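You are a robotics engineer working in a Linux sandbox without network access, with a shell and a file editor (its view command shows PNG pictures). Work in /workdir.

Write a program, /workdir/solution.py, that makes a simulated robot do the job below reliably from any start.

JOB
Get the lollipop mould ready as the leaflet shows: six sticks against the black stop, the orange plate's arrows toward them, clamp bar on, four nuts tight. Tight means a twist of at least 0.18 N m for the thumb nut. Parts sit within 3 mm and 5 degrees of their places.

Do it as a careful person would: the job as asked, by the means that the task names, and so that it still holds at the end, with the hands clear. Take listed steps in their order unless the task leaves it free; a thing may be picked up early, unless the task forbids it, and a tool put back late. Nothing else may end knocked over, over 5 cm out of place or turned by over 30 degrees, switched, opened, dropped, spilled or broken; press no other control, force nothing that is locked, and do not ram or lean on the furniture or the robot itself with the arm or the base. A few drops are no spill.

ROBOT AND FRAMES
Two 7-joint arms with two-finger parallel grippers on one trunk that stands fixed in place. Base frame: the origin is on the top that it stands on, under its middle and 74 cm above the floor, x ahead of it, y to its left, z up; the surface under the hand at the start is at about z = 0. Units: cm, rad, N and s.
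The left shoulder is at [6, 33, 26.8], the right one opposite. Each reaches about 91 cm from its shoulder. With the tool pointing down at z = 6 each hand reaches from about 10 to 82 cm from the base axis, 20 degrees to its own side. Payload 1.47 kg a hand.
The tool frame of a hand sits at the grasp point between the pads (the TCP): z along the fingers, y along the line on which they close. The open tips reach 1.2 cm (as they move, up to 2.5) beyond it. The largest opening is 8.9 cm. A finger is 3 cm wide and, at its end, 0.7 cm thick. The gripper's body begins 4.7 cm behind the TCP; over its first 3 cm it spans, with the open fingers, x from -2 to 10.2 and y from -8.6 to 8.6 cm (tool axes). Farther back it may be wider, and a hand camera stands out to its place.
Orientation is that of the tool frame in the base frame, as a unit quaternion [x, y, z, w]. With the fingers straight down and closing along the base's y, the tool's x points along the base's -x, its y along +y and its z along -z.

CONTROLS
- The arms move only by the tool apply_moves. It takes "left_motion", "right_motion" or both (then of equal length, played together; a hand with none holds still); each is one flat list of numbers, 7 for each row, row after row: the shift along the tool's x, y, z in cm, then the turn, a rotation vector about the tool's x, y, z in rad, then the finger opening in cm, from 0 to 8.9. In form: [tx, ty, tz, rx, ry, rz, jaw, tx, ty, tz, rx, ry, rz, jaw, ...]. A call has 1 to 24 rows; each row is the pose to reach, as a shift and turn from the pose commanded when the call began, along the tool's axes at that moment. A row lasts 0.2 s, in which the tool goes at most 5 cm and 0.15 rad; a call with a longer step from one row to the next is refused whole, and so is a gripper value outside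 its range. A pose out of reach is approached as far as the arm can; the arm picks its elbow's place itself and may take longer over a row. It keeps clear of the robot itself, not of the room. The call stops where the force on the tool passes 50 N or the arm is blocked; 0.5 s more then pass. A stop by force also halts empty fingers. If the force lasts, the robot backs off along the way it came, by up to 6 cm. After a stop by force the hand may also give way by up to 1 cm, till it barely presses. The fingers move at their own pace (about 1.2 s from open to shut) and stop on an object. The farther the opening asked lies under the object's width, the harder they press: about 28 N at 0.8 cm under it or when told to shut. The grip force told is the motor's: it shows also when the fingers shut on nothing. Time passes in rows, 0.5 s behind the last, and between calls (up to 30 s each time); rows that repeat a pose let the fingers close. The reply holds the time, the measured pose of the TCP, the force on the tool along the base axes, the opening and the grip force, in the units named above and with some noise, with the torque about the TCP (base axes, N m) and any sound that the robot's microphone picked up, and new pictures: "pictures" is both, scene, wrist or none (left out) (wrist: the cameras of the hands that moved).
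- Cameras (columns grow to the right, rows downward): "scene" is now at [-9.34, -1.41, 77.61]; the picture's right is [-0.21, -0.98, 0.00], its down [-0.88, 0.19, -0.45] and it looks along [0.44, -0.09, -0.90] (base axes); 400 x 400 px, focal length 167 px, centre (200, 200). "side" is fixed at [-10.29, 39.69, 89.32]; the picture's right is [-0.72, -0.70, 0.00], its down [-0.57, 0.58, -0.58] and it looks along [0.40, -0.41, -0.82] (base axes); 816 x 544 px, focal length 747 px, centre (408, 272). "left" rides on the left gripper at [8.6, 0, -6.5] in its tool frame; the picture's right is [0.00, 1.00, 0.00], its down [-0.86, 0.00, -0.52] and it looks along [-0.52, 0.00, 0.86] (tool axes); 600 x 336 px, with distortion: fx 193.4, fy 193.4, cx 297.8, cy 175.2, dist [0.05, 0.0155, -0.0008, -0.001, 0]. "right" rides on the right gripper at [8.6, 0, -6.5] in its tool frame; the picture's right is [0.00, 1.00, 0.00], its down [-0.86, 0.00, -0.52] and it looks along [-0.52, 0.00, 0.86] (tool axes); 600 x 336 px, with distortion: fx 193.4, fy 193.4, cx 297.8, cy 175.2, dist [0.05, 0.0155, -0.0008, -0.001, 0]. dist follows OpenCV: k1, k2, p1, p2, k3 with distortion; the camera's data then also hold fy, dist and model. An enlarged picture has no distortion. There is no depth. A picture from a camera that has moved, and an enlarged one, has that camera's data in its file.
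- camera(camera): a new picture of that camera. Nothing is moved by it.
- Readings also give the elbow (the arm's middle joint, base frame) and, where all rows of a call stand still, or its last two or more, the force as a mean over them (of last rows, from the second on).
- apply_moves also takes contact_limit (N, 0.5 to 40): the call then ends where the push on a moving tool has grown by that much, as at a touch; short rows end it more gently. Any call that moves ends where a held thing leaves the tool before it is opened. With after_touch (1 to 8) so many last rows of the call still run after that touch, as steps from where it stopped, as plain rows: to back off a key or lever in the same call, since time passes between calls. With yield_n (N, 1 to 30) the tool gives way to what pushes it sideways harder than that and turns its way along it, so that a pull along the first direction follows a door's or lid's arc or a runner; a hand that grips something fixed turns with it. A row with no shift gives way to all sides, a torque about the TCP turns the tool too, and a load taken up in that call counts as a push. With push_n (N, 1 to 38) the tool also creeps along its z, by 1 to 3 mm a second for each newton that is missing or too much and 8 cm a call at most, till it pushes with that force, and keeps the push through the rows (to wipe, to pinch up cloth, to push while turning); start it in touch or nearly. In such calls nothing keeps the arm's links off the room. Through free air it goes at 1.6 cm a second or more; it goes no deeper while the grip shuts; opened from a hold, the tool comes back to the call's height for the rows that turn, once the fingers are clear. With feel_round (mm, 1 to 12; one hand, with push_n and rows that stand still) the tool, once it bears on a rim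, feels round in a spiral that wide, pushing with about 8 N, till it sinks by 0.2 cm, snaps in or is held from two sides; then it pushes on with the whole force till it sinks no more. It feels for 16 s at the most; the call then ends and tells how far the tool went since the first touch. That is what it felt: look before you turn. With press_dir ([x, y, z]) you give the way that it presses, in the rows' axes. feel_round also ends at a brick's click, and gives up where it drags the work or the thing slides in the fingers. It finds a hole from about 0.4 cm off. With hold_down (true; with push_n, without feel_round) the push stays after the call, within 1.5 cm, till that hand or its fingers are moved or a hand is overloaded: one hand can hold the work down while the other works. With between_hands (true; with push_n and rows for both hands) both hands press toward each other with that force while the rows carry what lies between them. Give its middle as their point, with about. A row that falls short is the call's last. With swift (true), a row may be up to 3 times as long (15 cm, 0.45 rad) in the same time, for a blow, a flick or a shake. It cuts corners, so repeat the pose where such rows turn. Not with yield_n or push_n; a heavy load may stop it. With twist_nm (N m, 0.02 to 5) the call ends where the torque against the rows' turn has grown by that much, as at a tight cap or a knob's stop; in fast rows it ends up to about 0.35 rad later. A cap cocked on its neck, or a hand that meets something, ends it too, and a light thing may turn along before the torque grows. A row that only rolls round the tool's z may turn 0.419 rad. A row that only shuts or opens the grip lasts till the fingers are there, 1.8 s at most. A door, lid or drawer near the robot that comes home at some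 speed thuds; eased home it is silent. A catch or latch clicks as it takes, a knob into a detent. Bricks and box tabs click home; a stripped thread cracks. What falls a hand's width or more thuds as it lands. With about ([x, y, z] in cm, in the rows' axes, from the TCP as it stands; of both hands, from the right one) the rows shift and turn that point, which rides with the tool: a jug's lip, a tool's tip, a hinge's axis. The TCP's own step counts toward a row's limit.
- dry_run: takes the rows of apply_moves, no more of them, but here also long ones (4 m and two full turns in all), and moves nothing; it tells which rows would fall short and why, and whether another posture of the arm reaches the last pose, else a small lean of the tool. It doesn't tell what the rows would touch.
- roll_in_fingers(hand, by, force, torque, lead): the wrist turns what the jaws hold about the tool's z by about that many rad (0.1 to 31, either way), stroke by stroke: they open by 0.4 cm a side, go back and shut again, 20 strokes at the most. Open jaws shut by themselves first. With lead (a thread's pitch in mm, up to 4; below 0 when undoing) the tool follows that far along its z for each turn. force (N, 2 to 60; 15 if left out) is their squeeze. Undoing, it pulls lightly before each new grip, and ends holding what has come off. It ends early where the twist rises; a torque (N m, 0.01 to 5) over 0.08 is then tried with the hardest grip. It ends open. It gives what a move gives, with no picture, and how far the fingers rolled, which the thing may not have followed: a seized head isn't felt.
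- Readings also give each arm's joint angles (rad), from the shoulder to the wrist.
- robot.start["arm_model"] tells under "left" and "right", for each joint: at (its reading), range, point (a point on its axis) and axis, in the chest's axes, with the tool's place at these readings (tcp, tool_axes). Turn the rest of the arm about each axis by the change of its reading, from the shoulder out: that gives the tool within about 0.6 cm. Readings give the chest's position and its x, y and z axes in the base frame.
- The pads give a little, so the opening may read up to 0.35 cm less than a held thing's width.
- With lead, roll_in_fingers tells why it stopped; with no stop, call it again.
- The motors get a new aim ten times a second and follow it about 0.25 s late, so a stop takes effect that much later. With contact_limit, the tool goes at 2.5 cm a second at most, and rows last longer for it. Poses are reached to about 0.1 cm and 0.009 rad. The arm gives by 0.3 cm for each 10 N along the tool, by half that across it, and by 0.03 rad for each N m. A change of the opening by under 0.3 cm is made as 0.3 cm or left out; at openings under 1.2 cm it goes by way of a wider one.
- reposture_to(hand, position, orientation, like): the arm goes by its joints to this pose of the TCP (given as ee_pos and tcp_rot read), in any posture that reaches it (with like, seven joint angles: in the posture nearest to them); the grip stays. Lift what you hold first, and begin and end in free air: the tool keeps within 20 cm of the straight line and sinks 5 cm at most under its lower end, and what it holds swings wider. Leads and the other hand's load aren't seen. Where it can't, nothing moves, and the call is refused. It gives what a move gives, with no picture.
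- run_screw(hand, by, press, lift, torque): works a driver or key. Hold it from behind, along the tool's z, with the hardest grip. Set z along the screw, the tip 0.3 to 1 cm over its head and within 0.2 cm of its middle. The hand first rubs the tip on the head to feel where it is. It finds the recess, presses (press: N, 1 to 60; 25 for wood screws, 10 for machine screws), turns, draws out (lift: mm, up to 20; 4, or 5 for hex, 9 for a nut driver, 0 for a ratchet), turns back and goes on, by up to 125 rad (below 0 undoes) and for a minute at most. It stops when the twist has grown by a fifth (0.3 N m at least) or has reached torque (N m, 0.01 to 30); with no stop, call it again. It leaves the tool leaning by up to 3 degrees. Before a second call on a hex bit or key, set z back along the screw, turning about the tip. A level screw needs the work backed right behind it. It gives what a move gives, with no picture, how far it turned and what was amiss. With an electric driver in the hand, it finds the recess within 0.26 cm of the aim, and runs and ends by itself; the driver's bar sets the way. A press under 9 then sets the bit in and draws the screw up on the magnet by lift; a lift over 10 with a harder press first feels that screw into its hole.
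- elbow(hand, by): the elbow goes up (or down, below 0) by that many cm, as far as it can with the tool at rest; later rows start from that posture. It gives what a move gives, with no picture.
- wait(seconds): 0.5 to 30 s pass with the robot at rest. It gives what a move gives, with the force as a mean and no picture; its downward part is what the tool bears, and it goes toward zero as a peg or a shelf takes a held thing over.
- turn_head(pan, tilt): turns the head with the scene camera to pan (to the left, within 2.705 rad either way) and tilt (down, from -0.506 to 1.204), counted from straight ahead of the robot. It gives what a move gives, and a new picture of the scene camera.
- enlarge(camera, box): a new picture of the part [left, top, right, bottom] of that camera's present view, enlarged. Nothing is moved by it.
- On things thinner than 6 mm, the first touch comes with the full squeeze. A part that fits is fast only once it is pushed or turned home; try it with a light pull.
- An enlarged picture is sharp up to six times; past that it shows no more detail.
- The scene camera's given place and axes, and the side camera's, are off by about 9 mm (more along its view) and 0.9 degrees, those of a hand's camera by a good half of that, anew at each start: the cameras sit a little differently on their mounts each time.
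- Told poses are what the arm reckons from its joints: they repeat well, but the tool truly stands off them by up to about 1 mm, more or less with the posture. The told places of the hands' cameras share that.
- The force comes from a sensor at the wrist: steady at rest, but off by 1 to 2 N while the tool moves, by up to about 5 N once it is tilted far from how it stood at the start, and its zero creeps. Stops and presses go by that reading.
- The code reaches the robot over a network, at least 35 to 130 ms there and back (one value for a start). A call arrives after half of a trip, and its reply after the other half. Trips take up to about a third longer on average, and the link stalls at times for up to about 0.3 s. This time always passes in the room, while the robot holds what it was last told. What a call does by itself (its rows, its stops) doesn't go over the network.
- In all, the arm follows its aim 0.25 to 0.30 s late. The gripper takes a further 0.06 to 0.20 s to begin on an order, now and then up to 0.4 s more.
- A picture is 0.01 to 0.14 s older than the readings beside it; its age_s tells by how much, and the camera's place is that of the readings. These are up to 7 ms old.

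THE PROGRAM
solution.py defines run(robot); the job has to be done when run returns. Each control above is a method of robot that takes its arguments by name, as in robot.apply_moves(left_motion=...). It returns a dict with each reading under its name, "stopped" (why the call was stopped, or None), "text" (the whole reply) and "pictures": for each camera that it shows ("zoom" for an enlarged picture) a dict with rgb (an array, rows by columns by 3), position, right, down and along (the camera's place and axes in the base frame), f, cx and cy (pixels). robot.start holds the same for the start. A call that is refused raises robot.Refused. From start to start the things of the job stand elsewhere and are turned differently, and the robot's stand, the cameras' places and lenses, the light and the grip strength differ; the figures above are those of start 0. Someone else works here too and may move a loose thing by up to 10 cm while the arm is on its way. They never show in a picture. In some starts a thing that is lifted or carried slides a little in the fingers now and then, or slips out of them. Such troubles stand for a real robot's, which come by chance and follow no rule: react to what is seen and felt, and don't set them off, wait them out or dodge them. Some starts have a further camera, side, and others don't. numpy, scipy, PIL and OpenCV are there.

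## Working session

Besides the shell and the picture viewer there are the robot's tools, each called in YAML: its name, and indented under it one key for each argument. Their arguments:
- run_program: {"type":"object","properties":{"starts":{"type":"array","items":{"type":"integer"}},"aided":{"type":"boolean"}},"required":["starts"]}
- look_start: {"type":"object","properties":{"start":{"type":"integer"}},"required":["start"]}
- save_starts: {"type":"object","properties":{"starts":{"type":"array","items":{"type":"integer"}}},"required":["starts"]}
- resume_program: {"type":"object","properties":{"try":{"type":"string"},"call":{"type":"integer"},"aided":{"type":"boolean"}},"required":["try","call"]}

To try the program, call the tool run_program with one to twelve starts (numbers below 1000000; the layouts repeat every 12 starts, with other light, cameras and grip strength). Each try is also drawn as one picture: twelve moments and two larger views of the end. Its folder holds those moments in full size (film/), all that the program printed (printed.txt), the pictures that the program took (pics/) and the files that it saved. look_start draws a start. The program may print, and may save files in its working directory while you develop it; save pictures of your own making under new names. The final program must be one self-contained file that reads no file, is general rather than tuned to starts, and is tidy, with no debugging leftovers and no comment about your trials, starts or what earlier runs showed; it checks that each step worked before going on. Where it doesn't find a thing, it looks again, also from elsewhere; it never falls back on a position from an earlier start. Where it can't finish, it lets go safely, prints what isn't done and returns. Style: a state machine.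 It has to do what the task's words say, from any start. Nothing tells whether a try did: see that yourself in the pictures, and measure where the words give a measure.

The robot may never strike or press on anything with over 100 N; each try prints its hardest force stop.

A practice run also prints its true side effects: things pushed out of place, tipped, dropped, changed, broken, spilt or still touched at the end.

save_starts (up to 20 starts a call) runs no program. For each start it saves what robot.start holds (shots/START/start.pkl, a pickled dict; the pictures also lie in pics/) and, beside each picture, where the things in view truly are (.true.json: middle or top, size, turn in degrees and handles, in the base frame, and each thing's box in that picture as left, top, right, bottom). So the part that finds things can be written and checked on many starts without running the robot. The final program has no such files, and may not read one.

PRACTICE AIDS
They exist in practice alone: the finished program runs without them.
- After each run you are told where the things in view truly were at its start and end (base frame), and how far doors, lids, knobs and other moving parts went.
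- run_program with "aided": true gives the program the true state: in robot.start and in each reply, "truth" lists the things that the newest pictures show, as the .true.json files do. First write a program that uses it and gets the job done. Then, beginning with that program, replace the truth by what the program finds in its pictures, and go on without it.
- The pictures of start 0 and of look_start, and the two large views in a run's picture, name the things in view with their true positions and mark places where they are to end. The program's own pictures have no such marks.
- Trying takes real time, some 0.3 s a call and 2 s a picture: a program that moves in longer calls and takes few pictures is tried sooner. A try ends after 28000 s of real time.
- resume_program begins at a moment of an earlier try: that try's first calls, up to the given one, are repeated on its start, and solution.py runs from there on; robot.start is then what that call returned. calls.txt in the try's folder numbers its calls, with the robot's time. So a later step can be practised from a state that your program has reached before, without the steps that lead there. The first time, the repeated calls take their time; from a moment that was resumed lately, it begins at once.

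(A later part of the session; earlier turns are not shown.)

run_program:
  starts: [71,72,73,74,75,76,77,78,79,80,81,94]
  aided: true

```text
start 71: the program ran to its end; ended at 1033 s after 699 calls; force stops 0; side effects: none; picture: runs/025_start71/film.png
truly, at the start (base frame, cm): lollipop mould base middle [25.6, -10.1, 2.0], turned -81.0 degrees; lollipop stick middle [42.0, 15.6, 1.9], turned -78.0 degrees; lollipop stick middle [42.7, 12.1, 1.9], turned -78.0 degrees; lollipop stick middle [43.5, 8.6, 1.9], turned -78.0 degrees; lollipop stick middle [44.2, 5.0, 1.9], turned -78.0 degrees; lollipop stick middle [44.9, 1.5, 1.9], turned -78.0 degrees; lollipop stick middle [45.7, -2.0, 1.9], turned -78.0 degrees; mould top plate middle [43.0, -44.8, 1.9], turned -111.0 degrees; clamp bar middle [35.6, -41.9, 1.8], turned -111.0 degrees; thumb nut middle [16.9, 29.6, 0.8], turned -85.0 degrees; thumb nut middle [35.9, 22.2, 0.8], turned -52.0 degrees; thumb nut middle [24.7, 13.5, 0.8], turned -102.0 degrees; thumb nut middle [33.1, 10.7, 0.8], turned -89.0 degrees; mould leaflet middle [63.9, -6.9, 13.3], turned -89.0 degrees; stick rest middle [43.8, 6.7, 1.1], turned -78.0 degrees; cocoa butter tub middle [68.5, 23.5, 4.8], turned -90.0 degrees
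truly, at the end (base frame, cm): lollipop mould base middle [25.4, -10.1, 2.0], turned -80.0 degrees; lollipop stick middle [24.1, -8.3, 2.0], turned -81.0 degrees; lollipop stick middle [24.7, -12.2, 2.0], turned -80.0 degrees; lollipop stick middle [25.4, -16.2, 2.0], turned -80.0 degrees; lollipop stick middle [26.0, -20.1, 2.0], turned -80.0 degrees; lollipop stick middle [23.4, -4.3, 2.0], turned -81.0 degrees; lollipop stick middle [22.7, -0.4, 2.0], turned -80.0 degrees; mould top plate middle [29.1, -9.4, 2.5], turned -80.0 degrees; clamp bar middle [21.5, -10.7, 2.6], turned -80.0 degrees; thumb nut middle [19.2, 2.2, 3.7], turned -168.0 degrees; thumb nut middle [31.3, -22.4, 3.7], turned -130.0 degrees; thumb nut middle [23.6, -23.7, 3.7], turned -167.0 degrees; thumb nut middle [26.9, 3.5, 3.7], turned -138.0 degrees; plate rest middle [39.3, -43.3, 0.7], turned -111.0 degrees; milk powder tub middle [68.5, -62.0, 4.8], turned -90.0 degrees; icing sugar tub middle [68.5, -43.5, 4.8], turned -90.0 degrees
The mould is ready.
sim 1033s real 1502s

start 72: the program ran to its end; ended at 1039 s after 669 calls; force stops 0; side effects: none; picture: runs/025_start72/film.png
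truly, at the start (base frame, cm): lollipop mould base middle [18.7, -8.5, 2.0], turned -91.0 degrees; lollipop stick middle [32.4, 24.1, 1.9], turned -80.0 degrees; lollipop stick middle [33.0, 20.6, 1.9], turned -80.0 degrees; lollipop stick middle [33.7, 17.0, 1.9], turned -80.0 degrees; lollipop stick middle [34.3, 13.5, 1.9], turned -80.0 degrees; lollipop stick middle [34.9, 9.9, 1.9], turned -80.0 degrees; lollipop stick middle [35.6, 6.4, 1.9], turned -80.0 degrees; mould top plate middle [31.6, -43.6, 1.9], turned -114.0 degrees; clamp bar middle [24.3, -40.3, 1.8], turned -114.0 degrees; thumb nut middle [30.4, 30.5, 0.8], turned -100.0 degrees; thumb nut middle [16.9, 14.9, 0.8], turned -102.0 degrees; thumb nut middle [19.2, 9.8, 0.8], turned -81.0 degrees; thumb nut middle [35.3, -2.0, 0.8], turned -116.0 degrees; mould leaflet middle [52.0, -7.2, 13.3], turned -90.0 degrees; stick rest middle [34.0, 15.2, 1.1], turned -80.0 degrees; cocoa butter tub middle [63.5, 23.5, 4.8], turned -90.0 degrees
truly, at the end (base frame, cm): lollipop mould base middle [19.6, -8.1, 2.0], turned -89.0 degrees; lollipop stick middle [18.7, -14.1, 2.0], turned -88.0 degrees; lollipop stick middle [18.8, -18.1, 2.0], turned -88.0 degrees; lollipop stick middle [18.6, -10.2, 2.0], turned -89.0 degrees; lollipop stick middle [18.5, -6.1, 2.0], turned -89.0 degrees; lollipop stick middle [18.3, 1.9, 2.0], turned -89.0 degrees; lollipop stick middle [18.4, -2.1, 2.0], turned -89.0 degrees; mould top plate middle [23.3, -8.0, 2.5], turned -89.0 degrees; clamp bar middle [15.5, -8.3, 2.6], turned -89.0 degrees; thumb nut middle [23.5, -21.2, 3.7], turned -173.0 degrees; thumb nut middle [15.3, 4.9, 3.7], turned -173.0 degrees; thumb nut middle [15.7, -21.3, 3.7], turned -89.0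 degrees; thumb nut middle [23.1, 5.0, 3.7], turned -155.0 degrees; milk powder tub middle [63.5, -62.0, 4.8], turned -90.0 degrees; plate rest middle [27.9, -42.0, 0.7], turned -114.0 degrees; icing sugar tub middle [63.5, -43.5, 4.8], turned -90.0 degrees
The mould is ready.
sim 1039s real 1571s

start 73: the program ran to its end; ended at 964 s after 666 calls; force stops 0; side effects: none; picture: runs/025_start73/film.png
truly, at the start (base frame, cm): lollipop mould base middle [18.7, -3.6, 2.0], turned -100.0 degrees; lollipop stick middle [34.6, 24.9, 1.9], turned -89.0 degrees; lollipop stick middle [34.7, 21.3, 1.9], turned -89.0 degrees; lollipop stick middle [34.7, 17.7, 1.9], turned -89.0 degrees; lollipop stick middle [34.8, 14.1, 1.9], turned -89.0 degrees; lollipop stick middle [34.8, 10.5, 1.9], turned -89.0 degrees; lollipop stick middle [34.9, 6.9, 1.9], turned -89.0 degrees; mould top plate middle [29.8, -41.0, 1.9], turned -108.0 degrees; clamp bar middle [22.2, -38.5, 1.8], turned -108.0 degrees; thumb nut middle [14.8, 25.9, 0.8], turned -57.0 degrees; thumb nut middle [29.8, 30.9, 0.8], turned -88.0 degrees; thumb nut middle [25.6, 24.6, 0.8], turned -109.0 degrees; thumb nut middle [23.6, 16.7, 0.8], turned -103.0 degrees; mould leaflet middle [60.7, -4.7, 13.3], turned -85.0 degrees; stick rest middle [34.8, 15.9, 1.1], turned -89.0 degrees; cocoa butter tub middle [63.5, 28.5, 4.8], turned -90.0 degrees
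truly, at the end (base frame, cm): lollipop mould base middle [18.7, -3.6, 2.0], turned -100.0 degrees; lollipop stick middle [19.6, 6.4, 2.0], turned -101.0 degrees; lollipop stick middle [18.8, 2.6, 2.0], turned -100.0 degrees; lollipop stick middle [18.1, -1.4, 2.0], turned -101.0 degrees; lollipop stick middle [17.3, -5.3, 2.0], turned -100.0 degrees; lollipop stick middle [16.6, -9.3, 2.0], turned -100.0 degrees; lollipop stick middle [15.9, -13.2, 2.0], turned -100.0 degrees; mould top plate middle [22.5, -4.2, 2.5], turned -100.0 degrees; clamp bar middle [14.7, -2.8, 2.6], turned 80.0 degrees; thumb nut middle [17.0, 10.1, 3.7], turned -86.0 degrees; thumb nut middle [24.7, 8.7, 3.7], turned -140.0 degrees; thumb nut middle [20.1, -17.1, 3.7], turned 174.0 degrees; thumb nut middle [12.4, -15.7, 3.7], turned -141.0 degrees; milk powder tub middle [63.5, -57.0, 4.8], turned -90.0 degrees; plate rest middle [26.0, -39.7, 0.7], turned -108.0 degrees; sprinkles tub middle [63.5, 47.0, 4.8], turned -90.0 degrees
The mould is ready.
sim 964s real 1487s

start 74: the program ran to its end; ended at 1006 s after 655 calls; force stops 0; side effects: none; picture: runs/025_start74/film.png
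truly, at the start (base frame, cm): lollipop mould base middle [20.2, -4.6, 2.0], turned -99.0 degrees; lollipop stick middle [33.5, 34.6, 1.9], turned -66.0 degrees; lollipop stick middle [35.0, 31.3, 1.9], turned -66.0 degrees; lollipop stick middle [36.4, 27.9, 1.9], turned -66.0 degrees; lollipop stick middle [37.8, 24.6, 1.9], turned -66.0 degrees; lollipop stick middle [39.3, 21.3, 1.9], turned -66.0 degrees; lollipop stick middle [40.7, 18.0, 1.9], turned -66.0 degrees; mould top plate middle [26.8, -40.6, 1.9], turned -96.0 degrees; clamp bar middle [18.8, -39.8, 1.8], turned -96.0 degrees; thumb nut middle [22.5, 35.5, 0.8], turned -94.0 degrees; thumb nut middle [25.0, 26.0, 0.8], turned -106.0 degrees; thumb nut middle [15.7, 15.8, 0.8], turned -50.0 degrees; thumb nut middle [26.0, 17.5, 0.8], turned -89.0 degrees; mould leaflet middle [60.3, -3.2, 13.3], turned -95.0 degrees; stick rest middle [37.1, 26.2, 1.1], turned -66.0 degrees; cocoa butter tub middle [63.5, 28.5, 4.8], turned -90.0 degrees
truly, at the end (base frame, cm): lollipop mould base middle [20.2, -4.5, 2.0], turned -99.0 degrees; lollipop stick middle [19.4, -2.4, 2.0], turned -99.0 degrees; lollipop stick middle [20.0, 1.6, 2.0], turned -98.0 degrees; lollipop stick middle [20.6, 5.6, 2.0], turned -98.0 degrees; lollipop stick middle [17.6, -14.3, 2.0], turned -99.0 degrees; lollipop stick middle [18.2, -10.3, 2.0], turned -99.0 degrees; lollipop stick middle [18.8, -6.4, 2.0], turned -98.0 degrees; mould top plate middle [23.9, -5.1, 2.5], turned -99.0 degrees; clamp bar middle [16.1, -3.9, 2.6], turned 81.0 degrees; thumb nut middle [18.1, 9.0, 3.7], turned -164.0 degrees; thumb nut middle [14.2, -16.9, 3.7], turned 158.0 degrees; thumb nut middle [21.9, -18.0, 3.7], turned -115.0 degrees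; thumb nut middle [25.8, 7.9, 3.7], turned -153.0 degrees; milk powder tub middle [63.5, -57.0, 4.8], turned -90.0 degrees; plate rest middle [22.8, -40.2, 0.7], turned -96.0 degrees; sprinkles tub middle [63.5, 47.0, 4.8], turned -90.0 degrees
The mould is ready.
sim 1006s real 1580s

start 75: the program ran to its end; ended at 1048 s after 708 calls; force stops 0; side effects: none; picture: runs/025_start75/film.png
truly, at the start (base frame, cm): lollipop mould base middle [14.6, -11.2, 2.0], turned -92.0 degrees; lollipop stick middle [33.9, 24.5, 1.9], turned -98.0 degrees; lollipop stick middle [33.3, 21.0, 1.9], turned -98.0 degrees; lollipop stick middle [32.8, 17.4, 1.9], turned -98.0 degrees; lollipop stick middle [32.3, 13.8, 1.9], turned -98.0 degrees; lollipop stick middle [31.8, 10.3, 1.9], turned -98.0 degrees; lollipop stick middle [31.3, 6.7, 1.9], turned -98.0 degrees; mould top plate middle [31.3, -45.1, 1.9], turned -82.0 degrees; clamp bar middle [23.4, -46.3, 1.8], turned -82.0 degrees; thumb nut middle [22.8, 28.1, 0.8], turned -113.0 degrees; thumb nut middle [6.0, 11.8, 0.8], turned -51.0 degrees; thumb nut middle [14.7, 9.2, 0.8], turned -101.0 degrees; thumb nut middle [21.6, 9.3, 0.8], turned -98.0 degrees; sprinkles tub middle [58.5, 42.0, 4.8], turned -90.0 degrees; mould leaflet middle [50.2, -9.5, 13.3], turned -90.0 degrees; cocoa butter tub middle [58.5, 23.5, 4.8], turned -90.0 degrees
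truly, at the end (base frame, cm): lollipop mould base middle [17.4, -8.8, 2.0], turned -80.0 degrees; lollipop stick middle [14.6, 0.9, 2.0], turned -80.0 degrees; lollipop stick middle [16.7, -11.0, 2.0], turned -80.0 degrees; lollipop stick middle [18.0, -18.8, 2.0], turned -80.0 degrees; lollipop stick middle [17.4, -15.0, 2.0], turned -80.0 degrees; lollipop stick middle [15.9, -7.0, 2.0], turned -80.0 degrees; lollipop stick middle [15.3, -3.1, 2.0], turned -80.0 degrees; mould top plate middle [21.1, -8.2, 2.5], turned -80.0 degrees; clamp bar middle [13.4, -9.5, 2.6], turned 100.0 degrees; thumb nut middle [11.1, 3.4, 3.7], turned 119.0 degrees; thumb nut middle [23.3, -21.1, 3.7], turned -70.0 degrees; thumb nut middle [15.6, -22.4, 3.7], turned -136.0 degrees; thumb nut middle [18.7, 4.7, 3.7], turned -130.0 degrees; milk powder tub middle [58.5, -62.0, 4.8], turned -90.0 degrees; plate rest middle [27.3, -45.7, 0.7], turned -82.0 degrees; icing sugar tub middle [58.5, -43.5, 4.8], turned -90.0 degrees
The mould is ready.
sim 1048s real 1546s

start 76: the program ran to its end; ended at 1046 s after 689 calls; force stops 0; side effects: none; picture: runs/025_start76/film.png
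truly, at the start (base frame, cm): lollipop mould base middle [19.2, -13.4, 2.0], turned -92.0 degrees; lollipop stick middle [33.6, 25.3, 1.9], turned -79.0 degrees; lollipop stick middle [34.3, 21.8, 1.9], turned -79.0 degrees; lollipop stick middle [35.0, 18.2, 1.9], turned -79.0 degrees; lollipop stick middle [35.7, 14.7, 1.9], turned -79.0 degrees; lollipop stick middle [36.3, 11.2, 1.9], turned -79.0 degrees; lollipop stick middle [37.0, 7.6, 1.9], turned -79.0 degrees; mould top plate middle [30.7, -51.8, 1.9], turned -102.0 degrees; clamp bar middle [22.9, -50.2, 1.8], turned -102.0 degrees; thumb nut middle [17.9, 25.0, 0.8], turned -103.0 degrees; thumb nut middle [14.8, 12.9, 0.8], turned -93.0 degrees; thumb nut middle [20.2, 14.3, 0.8], turned -62.0 degrees; thumb nut middle [36.0, -6.7, 0.8], turned -59.0 degrees; mould leaflet middle [55.5, -14.9, 13.3], turned -88.0 degrees; stick rest middle [35.3, 16.4, 1.1], turned -79.0 degrees; cocoa butter tub middle [63.5, 18.5, 4.8], turned -90.0 degrees
truly, at the end (base frame, cm): lollipop mould base middle [21.1, -12.6, 2.0], turned -80.0 degrees; lollipop stick middle [18.4, -2.9, 2.0], turned -80.0 degrees; lollipop stick middle [21.7, -22.7, 2.0], turned -80.0 degrees; lollipop stick middle [19.0, -6.9, 2.0], turned -80.0 degrees; lollipop stick middle [19.7, -10.8, 2.0], turned -80.0 degrees; lollipop stick middle [20.3, -14.7, 2.0], turned -80.0 degrees; lollipop stick middle [21.0, -18.7, 2.0], turned -80.0 degrees; mould top plate middle [24.8, -12.0, 2.5], turned -80.0 degrees; clamp bar middle [17.1, -13.2, 2.6], turned 100.0 degrees; thumb nut middle [14.8, -0.4, 3.7], turned -158.0 degrees; thumb nut middle [26.9, -24.9, 3.7], turned -95.0 degrees; thumb nut middle [19.2, -26.2, 3.7], turned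 -81.0 degrees; thumb nut middle [22.5, 0.9, 3.7], turned -92.0 degrees; plate rest middle [26.8, -51.0, 0.7], turned -102.0 degrees; blue plug middle [25.7, 83.5, 0.6], turned -90.0 degrees; milk powder tub middle [63.5, -67.0, 4.8], turned -90.0 degrees
The mould is ready.
sim 1046s real 1561s

start 77: the program ran to its end; ended at 1178 s after 776 calls; force stops 0; side effects: none; picture: runs/025_start77/film.png
truly, at the start (base frame, cm): lollipop mould base middle [15.8, -3.9, 2.0], turned -85.0 degrees; lollipop stick middle [32.7, 27.2, 1.9], turned -95.0 degrees; lollipop stick middle [32.3, 23.6, 1.9], turned -95.0 degrees; lollipop stick middle [32.0, 20.0, 1.9], turned -95.0 degrees; lollipop stick middle [31.7, 16.4, 1.9], turned -95.0 degrees; lollipop stick middle [31.4, 12.9, 1.9], turned -95.0 degrees; lollipop stick middle [31.1, 9.3, 1.9], turned -95.0 degrees; mould top plate middle [30.1, -38.1, 1.9], turned -79.0 degrees; clamp bar middle [22.2, -39.6, 1.8], turned -79.0 degrees; thumb nut middle [29.3, 33.9, 0.8], turned -98.0 degrees; thumb nut middle [6.6, 14.8, 0.8], turned -87.0 degrees; thumb nut middle [12.5, 15.6, 0.8], turned -117.0 degrees; thumb nut middle [21.8, 18.6, 0.8], turned -94.0 degrees; mould leaflet middle [51.9, -6.2, 13.3], turned -87.0 degrees; stick rest middle [31.9, 18.2, 1.1], turned -95.0 degrees; sprinkles tub middle [58.5, 47.0, 4.8], turned -90.0 degrees
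truly, at the end (base frame, cm): lollipop mould base middle [15.8, -4.0, 2.0], turned -84.0 degrees; lollipop stick middle [13.9, 5.9, 2.0], turned -84.0 degrees; lollipop stick middle [15.4, -10.0, 2.0], turned 96.0 degrees; lollipop stick middle [14.2, 1.9, 2.0], turned 96.0 degrees; lollipop stick middle [14.9, -6.1, 2.0], turned -84.0 degrees; lollipop stick middle [14.6, -2.0, 2.0], turned -84.0 degrees; lollipop stick middle [15.8, -14.0, 2.0], turned -83.0 degrees; mould top plate middle [19.5, -3.6, 2.5], turned -84.0 degrees; clamp bar middle [11.7, -4.4, 2.6], turned 96.0 degrees; thumb nut middle [18.1, 9.5, 3.7], turned 165.0 degrees; thumb nut middle [10.3, 8.6, 3.7], turned -156.0 degrees; thumb nut middle [20.8, -16.6, 3.7], turned -152.0 degrees; thumb nut middle [13.1, -17.4, 3.7], turned -128.0 degrees; milk powder tub middle [58.5, -57.0, 4.8], turned -90.0 degrees; sprinkles tub middle [58.5, 47.0, 4.8], turned -90.0 degrees; plate rest middle [26.2, -38.9, 0.7], turned -79.0 degrees
stick 1: it slipped out of the fingers
stick 4: the left hand was stopped on its way
clamp bar: it does not sit right
The mould is ready.
sim 1178s real 1713s

start 78: the program ran to its end; ended at 981 s after 679 calls; force stops 0; side effects: none; picture: runs/025_start78/film.png
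truly, at the start (base frame, cm): lollipop mould base middle [26.2, -8.7, 2.0], turned -85.0 degrees; lollipop stick middle [33.5, 28.1, 1.9], turned -90.0 degrees; lollipop stick middle [33.5, 24.5, 1.9], turned -90.0 degrees; lollipop stick middle [33.5, 20.9, 1.9], turned -90.0 degrees; lollipop stick middle [33.5, 17.3, 1.9], turned -90.0 degrees; lollipop stick middle [33.5, 13.7, 1.9], turned -90.0 degrees; lollipop stick middle [33.5, 10.1, 1.9], turned -90.0 degrees; mould top plate middle [27.4, -41.4, 1.9], turned -85.0 degrees; clamp bar middle [19.5, -42.1, 1.8], turned -85.0 degrees; thumb nut middle [13.0, 24.0, 0.8], turned -103.0 degrees; thumb nut middle [14.6, 17.3, 0.8], turned -93.0 degrees; thumb nut middle [14.6, 11.6, 0.8], turned -82.0 degrees; thumb nut middle [25.2, 12.9, 0.8], turned -116.0 degrees; mould leaflet middle [55.1, -9.4, 13.3], turned -74.0 degrees; stick rest middle [33.5, 19.0, 1.1], turned -90.0 degrees; sprinkles tub middle [63.5, 42.0, 4.8], turned -90.0 degrees
truly, at the end (base frame, cm): lollipop mould base middle [26.2, -8.6, 2.0], turned -85.0 degrees; lollipop stick middle [24.2, 1.2, 2.0], turned -85.0 degrees; lollipop stick middle [26.0, -18.7, 2.0], turned -85.0 degrees; lollipop stick middle [25.6, -14.7, 2.0], turned -85.0 degrees; lollipop stick middle [25.3, -10.8, 2.0], turned -85.0 degrees; lollipop stick middle [24.9, -6.7, 2.0], turned -85.0 degrees; lollipop stick middle [24.6, -2.7, 2.0], turned -85.0 degrees; mould top plate middle [29.9, -8.2, 2.5], turned -85.0 degrees; clamp bar middle [22.2, -8.9, 2.6], turned -85.0 degrees; thumb nut middle [21.0, 4.1, 3.7], turned -97.0 degrees; thumb nut middle [31.0, -21.4, 3.7], turned -160.0 degrees; thumb nut middle [23.2, -22.0, 3.7], turned -85.0 degrees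; thumb nut middle [28.7, 4.7, 3.7], turned -137.0 degrees; milk powder tub middle [63.5, -62.0, 4.8], turned -90.0 degrees; blue plug middle [25.6, 88.5, 0.6], turned -90.0 degrees; plate rest middle [23.4, -41.7, 0.7], turned -85.0 degrees
clamp bar: the right hand was stopped on its way
The mould is ready.
sim 981s real 1468s

start 79: the program ran to its end; ended at 989 s after 677 calls; force stops 0; side effects: none; picture: runs/025_start79/film.png
truly, at the start (base frame, cm): lollipop mould base middle [25.3, -9.9, 2.0], turned -83.0 degrees; lollipop stick middle [37.6, 29.6, 1.9], turned -82.0 degrees; lollipop stick middle [38.1, 26.1, 1.9], turned -82.0 degrees; lollipop stick middle [38.6, 22.5, 1.9], turned -82.0 degrees; lollipop stick middle [39.1, 18.9, 1.9], turned -82.0 degrees; lollipop stick middle [39.6, 15.4, 1.9], turned -82.0 degrees; lollipop stick middle [40.2, 11.8, 1.9], turned -82.0 degrees; mould top plate middle [28.8, -45.8, 1.9], turned -66.0 degrees; clamp bar middle [21.5, -49.0, 1.8], turned -66.0 degrees; thumb nut middle [21.2, 32.1, 0.8], turned -63.0 degrees; thumb nut middle [23.3, 23.8, 0.8], turned -66.0 degrees; thumb nut middle [20.3, 14.7, 0.8], turned -99.0 degrees; thumb nut middle [22.0, 9.7, 0.8], turned -69.0 degrees; stick rest middle [38.9, 20.6, 1.1], turned -82.0 degrees; mould leaflet middle [61.8, -10.2, 13.3], turned -93.0 degrees; sprinkles tub middle [68.5, 42.0, 4.8], turned -90.0 degrees
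truly, at the end (base frame, cm): lollipop mould base middle [25.4, -9.9, 2.0], turned -82.0 degrees; lollipop stick middle [23.0, -0.2, 2.0], turned -82.0 degrees; lollipop stick middle [23.5, -4.1, 2.0], turned -82.0 degrees; lollipop stick middle [24.0, -8.0, 2.0], turned -82.0 degrees; lollipop stick middle [24.6, -12.1, 2.0], turned -82.0 degrees; lollipop stick middle [25.1, -16.0, 2.0], turned -82.0 degrees; lollipop stick middle [25.7, -20.0, 2.0], turned -82.0 degrees; mould top plate middle [29.1, -9.4, 2.5], turned -82.0 degrees; clamp bar middle [21.4, -10.5, 2.6], turned 98.0 degrees; thumb nut middle [19.6, 2.5, 3.7], turned -119.0 degrees; thumb nut middle [30.8, -22.4, 3.7], turned -103.0 degrees; thumb nut middle [23.1, -23.5, 3.7], turned -118.0 degrees; thumb nut middle [27.3, 3.5, 3.7], turned -90.0 degrees; plate rest middle [25.1, -47.4, 0.7], turned -66.0 degrees; blue plug middle [30.7, 88.5, 0.6], turned -90.0 degrees; milk powder tub middle [68.5, -62.0, 4.8], turned -90.0 degrees
The mould is ready.
sim 989s real 1482s

start 80: the program ran to its end; ended at 1543 s after 1136 calls; force stops 0; side effects: none; picture: runs/025_start80/film.png
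truly, at the start (base frame, cm): lollipop mould base middle [25.6, -6.0, 2.0], turned -100.0 degrees; lollipop stick middle [32.8, 32.1, 1.9], turned -85.0 degrees; lollipop stick middle [33.1, 28.5, 1.9], turned -85.0 degrees; lollipop stick middle [33.4, 24.9, 1.9], turned -85.0 degrees; lollipop stick middle [33.8, 21.3, 1.9], turned -85.0 degrees; lollipop stick middle [34.1, 17.7, 1.9], turned -85.0 degrees; lollipop stick middle [34.4, 14.1, 1.9], turned -85.0 degrees; mould top plate middle [34.1, -41.4, 1.9], turned -103.0 degrees; clamp bar middle [26.3, -39.5, 1.8], turned -103.0 degrees; thumb nut middle [12.7, 24.6, 0.8], turned -109.0 degrees; thumb nut middle [21.2, 29.1, 0.8], turned -104.0 degrees; thumb nut middle [12.7, 13.5, 0.8], turned -100.0 degrees; thumb nut middle [24.7, 15.7, 0.8], turned -99.0 degrees; mould leaflet middle [52.1, -2.5, 13.3], turned -92.0 degrees; stick rest middle [33.6, 23.0, 1.1], turned -85.0 degrees; sprinkles tub middle [63.5, 47.0, 4.8], turned -90.0 degrees
truly, at the end (base frame, cm): lollipop mould base middle [25.6, -6.0, 2.0], turned -100.0 degrees; lollipop stick middle [26.2, 4.0, 2.0], turned -100.0 degrees; lollipop stick middle [24.8, -3.9, 2.0], turned -100.0 degrees; lollipop stick middle [25.5, 0.1, 2.0], turned -100.0 degrees; lollipop stick middle [22.7, -15.7, 2.0], turned -100.0 degrees; lollipop stick middle [23.4, -11.8, 2.0], turned -100.0 degrees; lollipop stick middle [24.1, -7.8, 2.0], turned -100.0 degrees; mould top plate middle [29.3, -6.7, 2.5], turned -100.0 degrees; clamp bar middle [21.6, -5.4, 2.6], turned -100.0 degrees; thumb nut middle [26.9, -19.6, 3.7], turned -115.0 degrees; thumb nut middle [23.6, 33.0, 0.8], turned 37.0 degrees; thumb nut middle [19.2, -18.2, 3.7], turned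 -135.0 degrees; thumb nut middle [31.5, 6.2, 3.7], turned -156.0 degrees; milk powder tub middle [63.5, -57.0, 4.8], turned -90.0 degrees; plate rest middle [30.2, -40.5, 0.7], turned -103.0 degrees; sprinkles tub middle [63.5, 47.0, 4.8], turned -90.0 degrees
stick 5: the left hand was stopped on its way
stick 6: it slipped out of the fingers
nut 3: the left hand was stopped on its way
nut 4: it is not where it was seen
nut 4: it is not where it was seen
nut 4: it is not where it was seen
nut 4: it is not where it was seen
nut 4: it is not where it was seen
nut 4: it is not where it was seen
nut 4: it is not where it was seen
nut 4: it is not where it was seen
nut 4: it is not where it was seen
nut 4: it is not where it was seen
Not done: nut 4
sim 1543s real 1863s

start 81: the program ran to its end; ended at 1049 s after 686 calls; force stops 0; side effects: none; picture: runs/025_start81/film.png
truly, at the start (base frame, cm): lollipop mould base middle [23.3, -8.5, 2.0], turned -82.0 degrees; lollipop stick middle [38.3, 22.6, 1.9], turned -62.0 degrees; lollipop stick middle [40.0, 19.4, 1.9], turned -62.0 degrees; lollipop stick middle [41.7, 16.3, 1.9], turned -62.0 degrees; lollipop stick middle [43.4, 13.1, 1.9], turned -62.0 degrees; lollipop stick middle [45.0, 9.9, 1.9], turned -62.0 degrees; lollipop stick middle [46.7, 6.7, 1.9], turned -62.0 degrees; mould top plate middle [28.1, -45.3, 1.9], turned -67.0 degrees; clamp bar middle [20.7, -48.5, 1.8], turned -67.0 degrees; thumb nut middle [20.9, 28.6, 0.8], turned -85.0 degrees; thumb nut middle [24.5, 18.0, 0.8], turned -94.0 degrees; thumb nut middle [17.5, 16.0, 0.8], turned -62.0 degrees; thumb nut middle [24.8, 10.4, 0.8], turned -84.0 degrees; mould leaflet middle [65.5, -8.5, 13.3], turned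 -96.0 degrees; stick rest middle [42.5, 14.6, 1.1], turned -62.0 degrees; cocoa butter tub middle [68.5, 23.5, 4.8], turned -90.0 degrees
truly, at the end (base frame, cm): lollipop mould base middle [23.3, -8.3, 2.0], turned -82.0 degrees; lollipop stick middle [23.6, -18.4, 2.0], turned -82.0 degrees; lollipop stick middle [23.0, -14.4, 2.0], turned -82.0 degrees; lollipop stick middle [22.5, -10.5, 2.0], turned -82.0 degrees; lollipop stick middle [22.0, -6.5, 2.0], turned -82.0 degrees; lollipop stick middle [21.4, -2.6, 2.0], turned -82.0 degrees; lollipop stick middle [20.9, 1.5, 2.0], turned -82.0 degrees; mould top plate middle [26.9, -7.8, 2.5], turned -82.0 degrees; clamp bar middle [19.3, -8.8, 2.6], turned -82.0 degrees; thumb nut middle [17.5, 4.1, 3.7], turned -121.0 degrees; thumb nut middle [28.8, -20.8, 3.7], turned -175.0 degrees; thumb nut middle [21.0, -21.9, 3.7], turned -128.0 degrees; thumb nut middle [25.2, 5.1, 3.7], turned -113.0 degrees; plate rest middle [24.4, -46.9, 0.7], turned -67.0 degrees; blue plug middle [30.7, 88.5, 0.6], turned -90.0 degrees; milk powder tub middle [68.5, -62.0, 4.8], turned -90.0 degrees
stick 6: it slipped out of the fingers
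nut 2: the fingers did not get hold of it
The mould is ready.
sim 1049s real 1613s

start 94: the program ran to its end; ended at 1747 s after 1302 calls; force stops 0; side effects: none; picture: runs/025_start94/film.png
truly, at the start (base frame, cm): lollipop mould base middle [20.1, 14.7, 2.0], turned -96.0 degrees; lollipop stick middle [35.8, 55.6, 1.9], turned -94.0 degrees; lollipop stick middle [35.5, 52.0, 1.9], turned -94.0 degrees; lollipop stick middle [35.3, 48.4, 1.9], turned -94.0 degrees; lollipop stick middle [35.0, 44.9, 1.9], turned -94.0 degrees; lollipop stick middle [34.7, 41.3, 1.9], turned -94.0 degrees; lollipop stick middle [34.5, 37.7, 1.9], turned -94.0 degrees; mould top plate middle [22.0, -18.9, 1.9], turned -91.0 degrees; clamp bar middle [14.0, -18.9, 1.8], turned -91.0 degrees; thumb nut middle [19.0, 48.4, 0.8], turned -73.0 degrees; thumb nut middle [16.7, 35.5, 0.8], turned -68.0 degrees; thumb nut middle [18.9, 42.1, 0.8], turned -109.0 degrees; thumb nut middle [31.7, 25.3, 0.8], turned -88.0 degrees; stick rest middle [35.1, 46.6, 1.1], turned -94.0 degrees; mould leaflet middle [52.8, 18.1, 13.3], turned -92.0 degrees; cocoa butter tub middle [63.5, 48.5, 4.8], turned -90.0 degrees
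truly, at the end (base frame, cm): lollipop mould base middle [20.9, 14.8, 2.0], turned -103.0 degrees; lollipop stick middle [21.2, 20.9, 2.0], turned 77.0 degrees; lollipop stick middle [20.3, 17.0, 2.0], turned 77.0 degrees; lollipop stick middle [19.4, 13.1, 2.0], turned 77.0 degrees; lollipop stick middle [18.6, 9.2, 2.0], turned -103.0 degrees; lollipop stick middle [17.6, 5.3, 2.0], turned -104.0 degrees; lollipop stick middle [22.1, 24.8, 2.0], turned 77.0 degrees; mould top plate middle [24.6, 14.0, 2.5], turned -103.0 degrees; clamp bar middle [16.9, 15.7, 2.6], turned 77.0 degrees; thumb nut middle [27.5, 26.7, 3.7], turned -158.0 degrees; thumb nut middle [21.5, 1.2, 3.7], turned -124.0 degrees; thumb nut middle [14.0, 3.0, 3.7], turned 147.0 degrees; thumb nut middle [31.8, 25.3, 0.8], turned -88.0 degrees; stick rest middle [35.1, 46.7, 1.1], turned -94.0 degrees; sprinkles tub middle [63.5, 67.0, 4.8], turned -90.0 degrees; cocoa butter tub middle [63.5, 48.5, 4.8], turned -90.0 degrees
nut 3: the left hand cannot get down to it
nut 3: the fingers met something on the way down
nut 3: the left hand cannot get down to it
nut 3: the fingers met something on the way down
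nut 4: the fingers did not get hold of it
nut 4: the fingers did not get hold of it
nut 4: the fingers did not get hold of it
nut 4: the fingers did not get hold of it
nut 4: the fingers did not get hold of it
nut 4: the fingers did not get hold of it
nut 4: the fingers did not get hold of it
nut 4: the fingers did not get hold of it
nut 4: the fingers did not get hold of it
nut 4: the fingers did not get hold of it
Not done: nut 4
sim 1747s real 1978s
```

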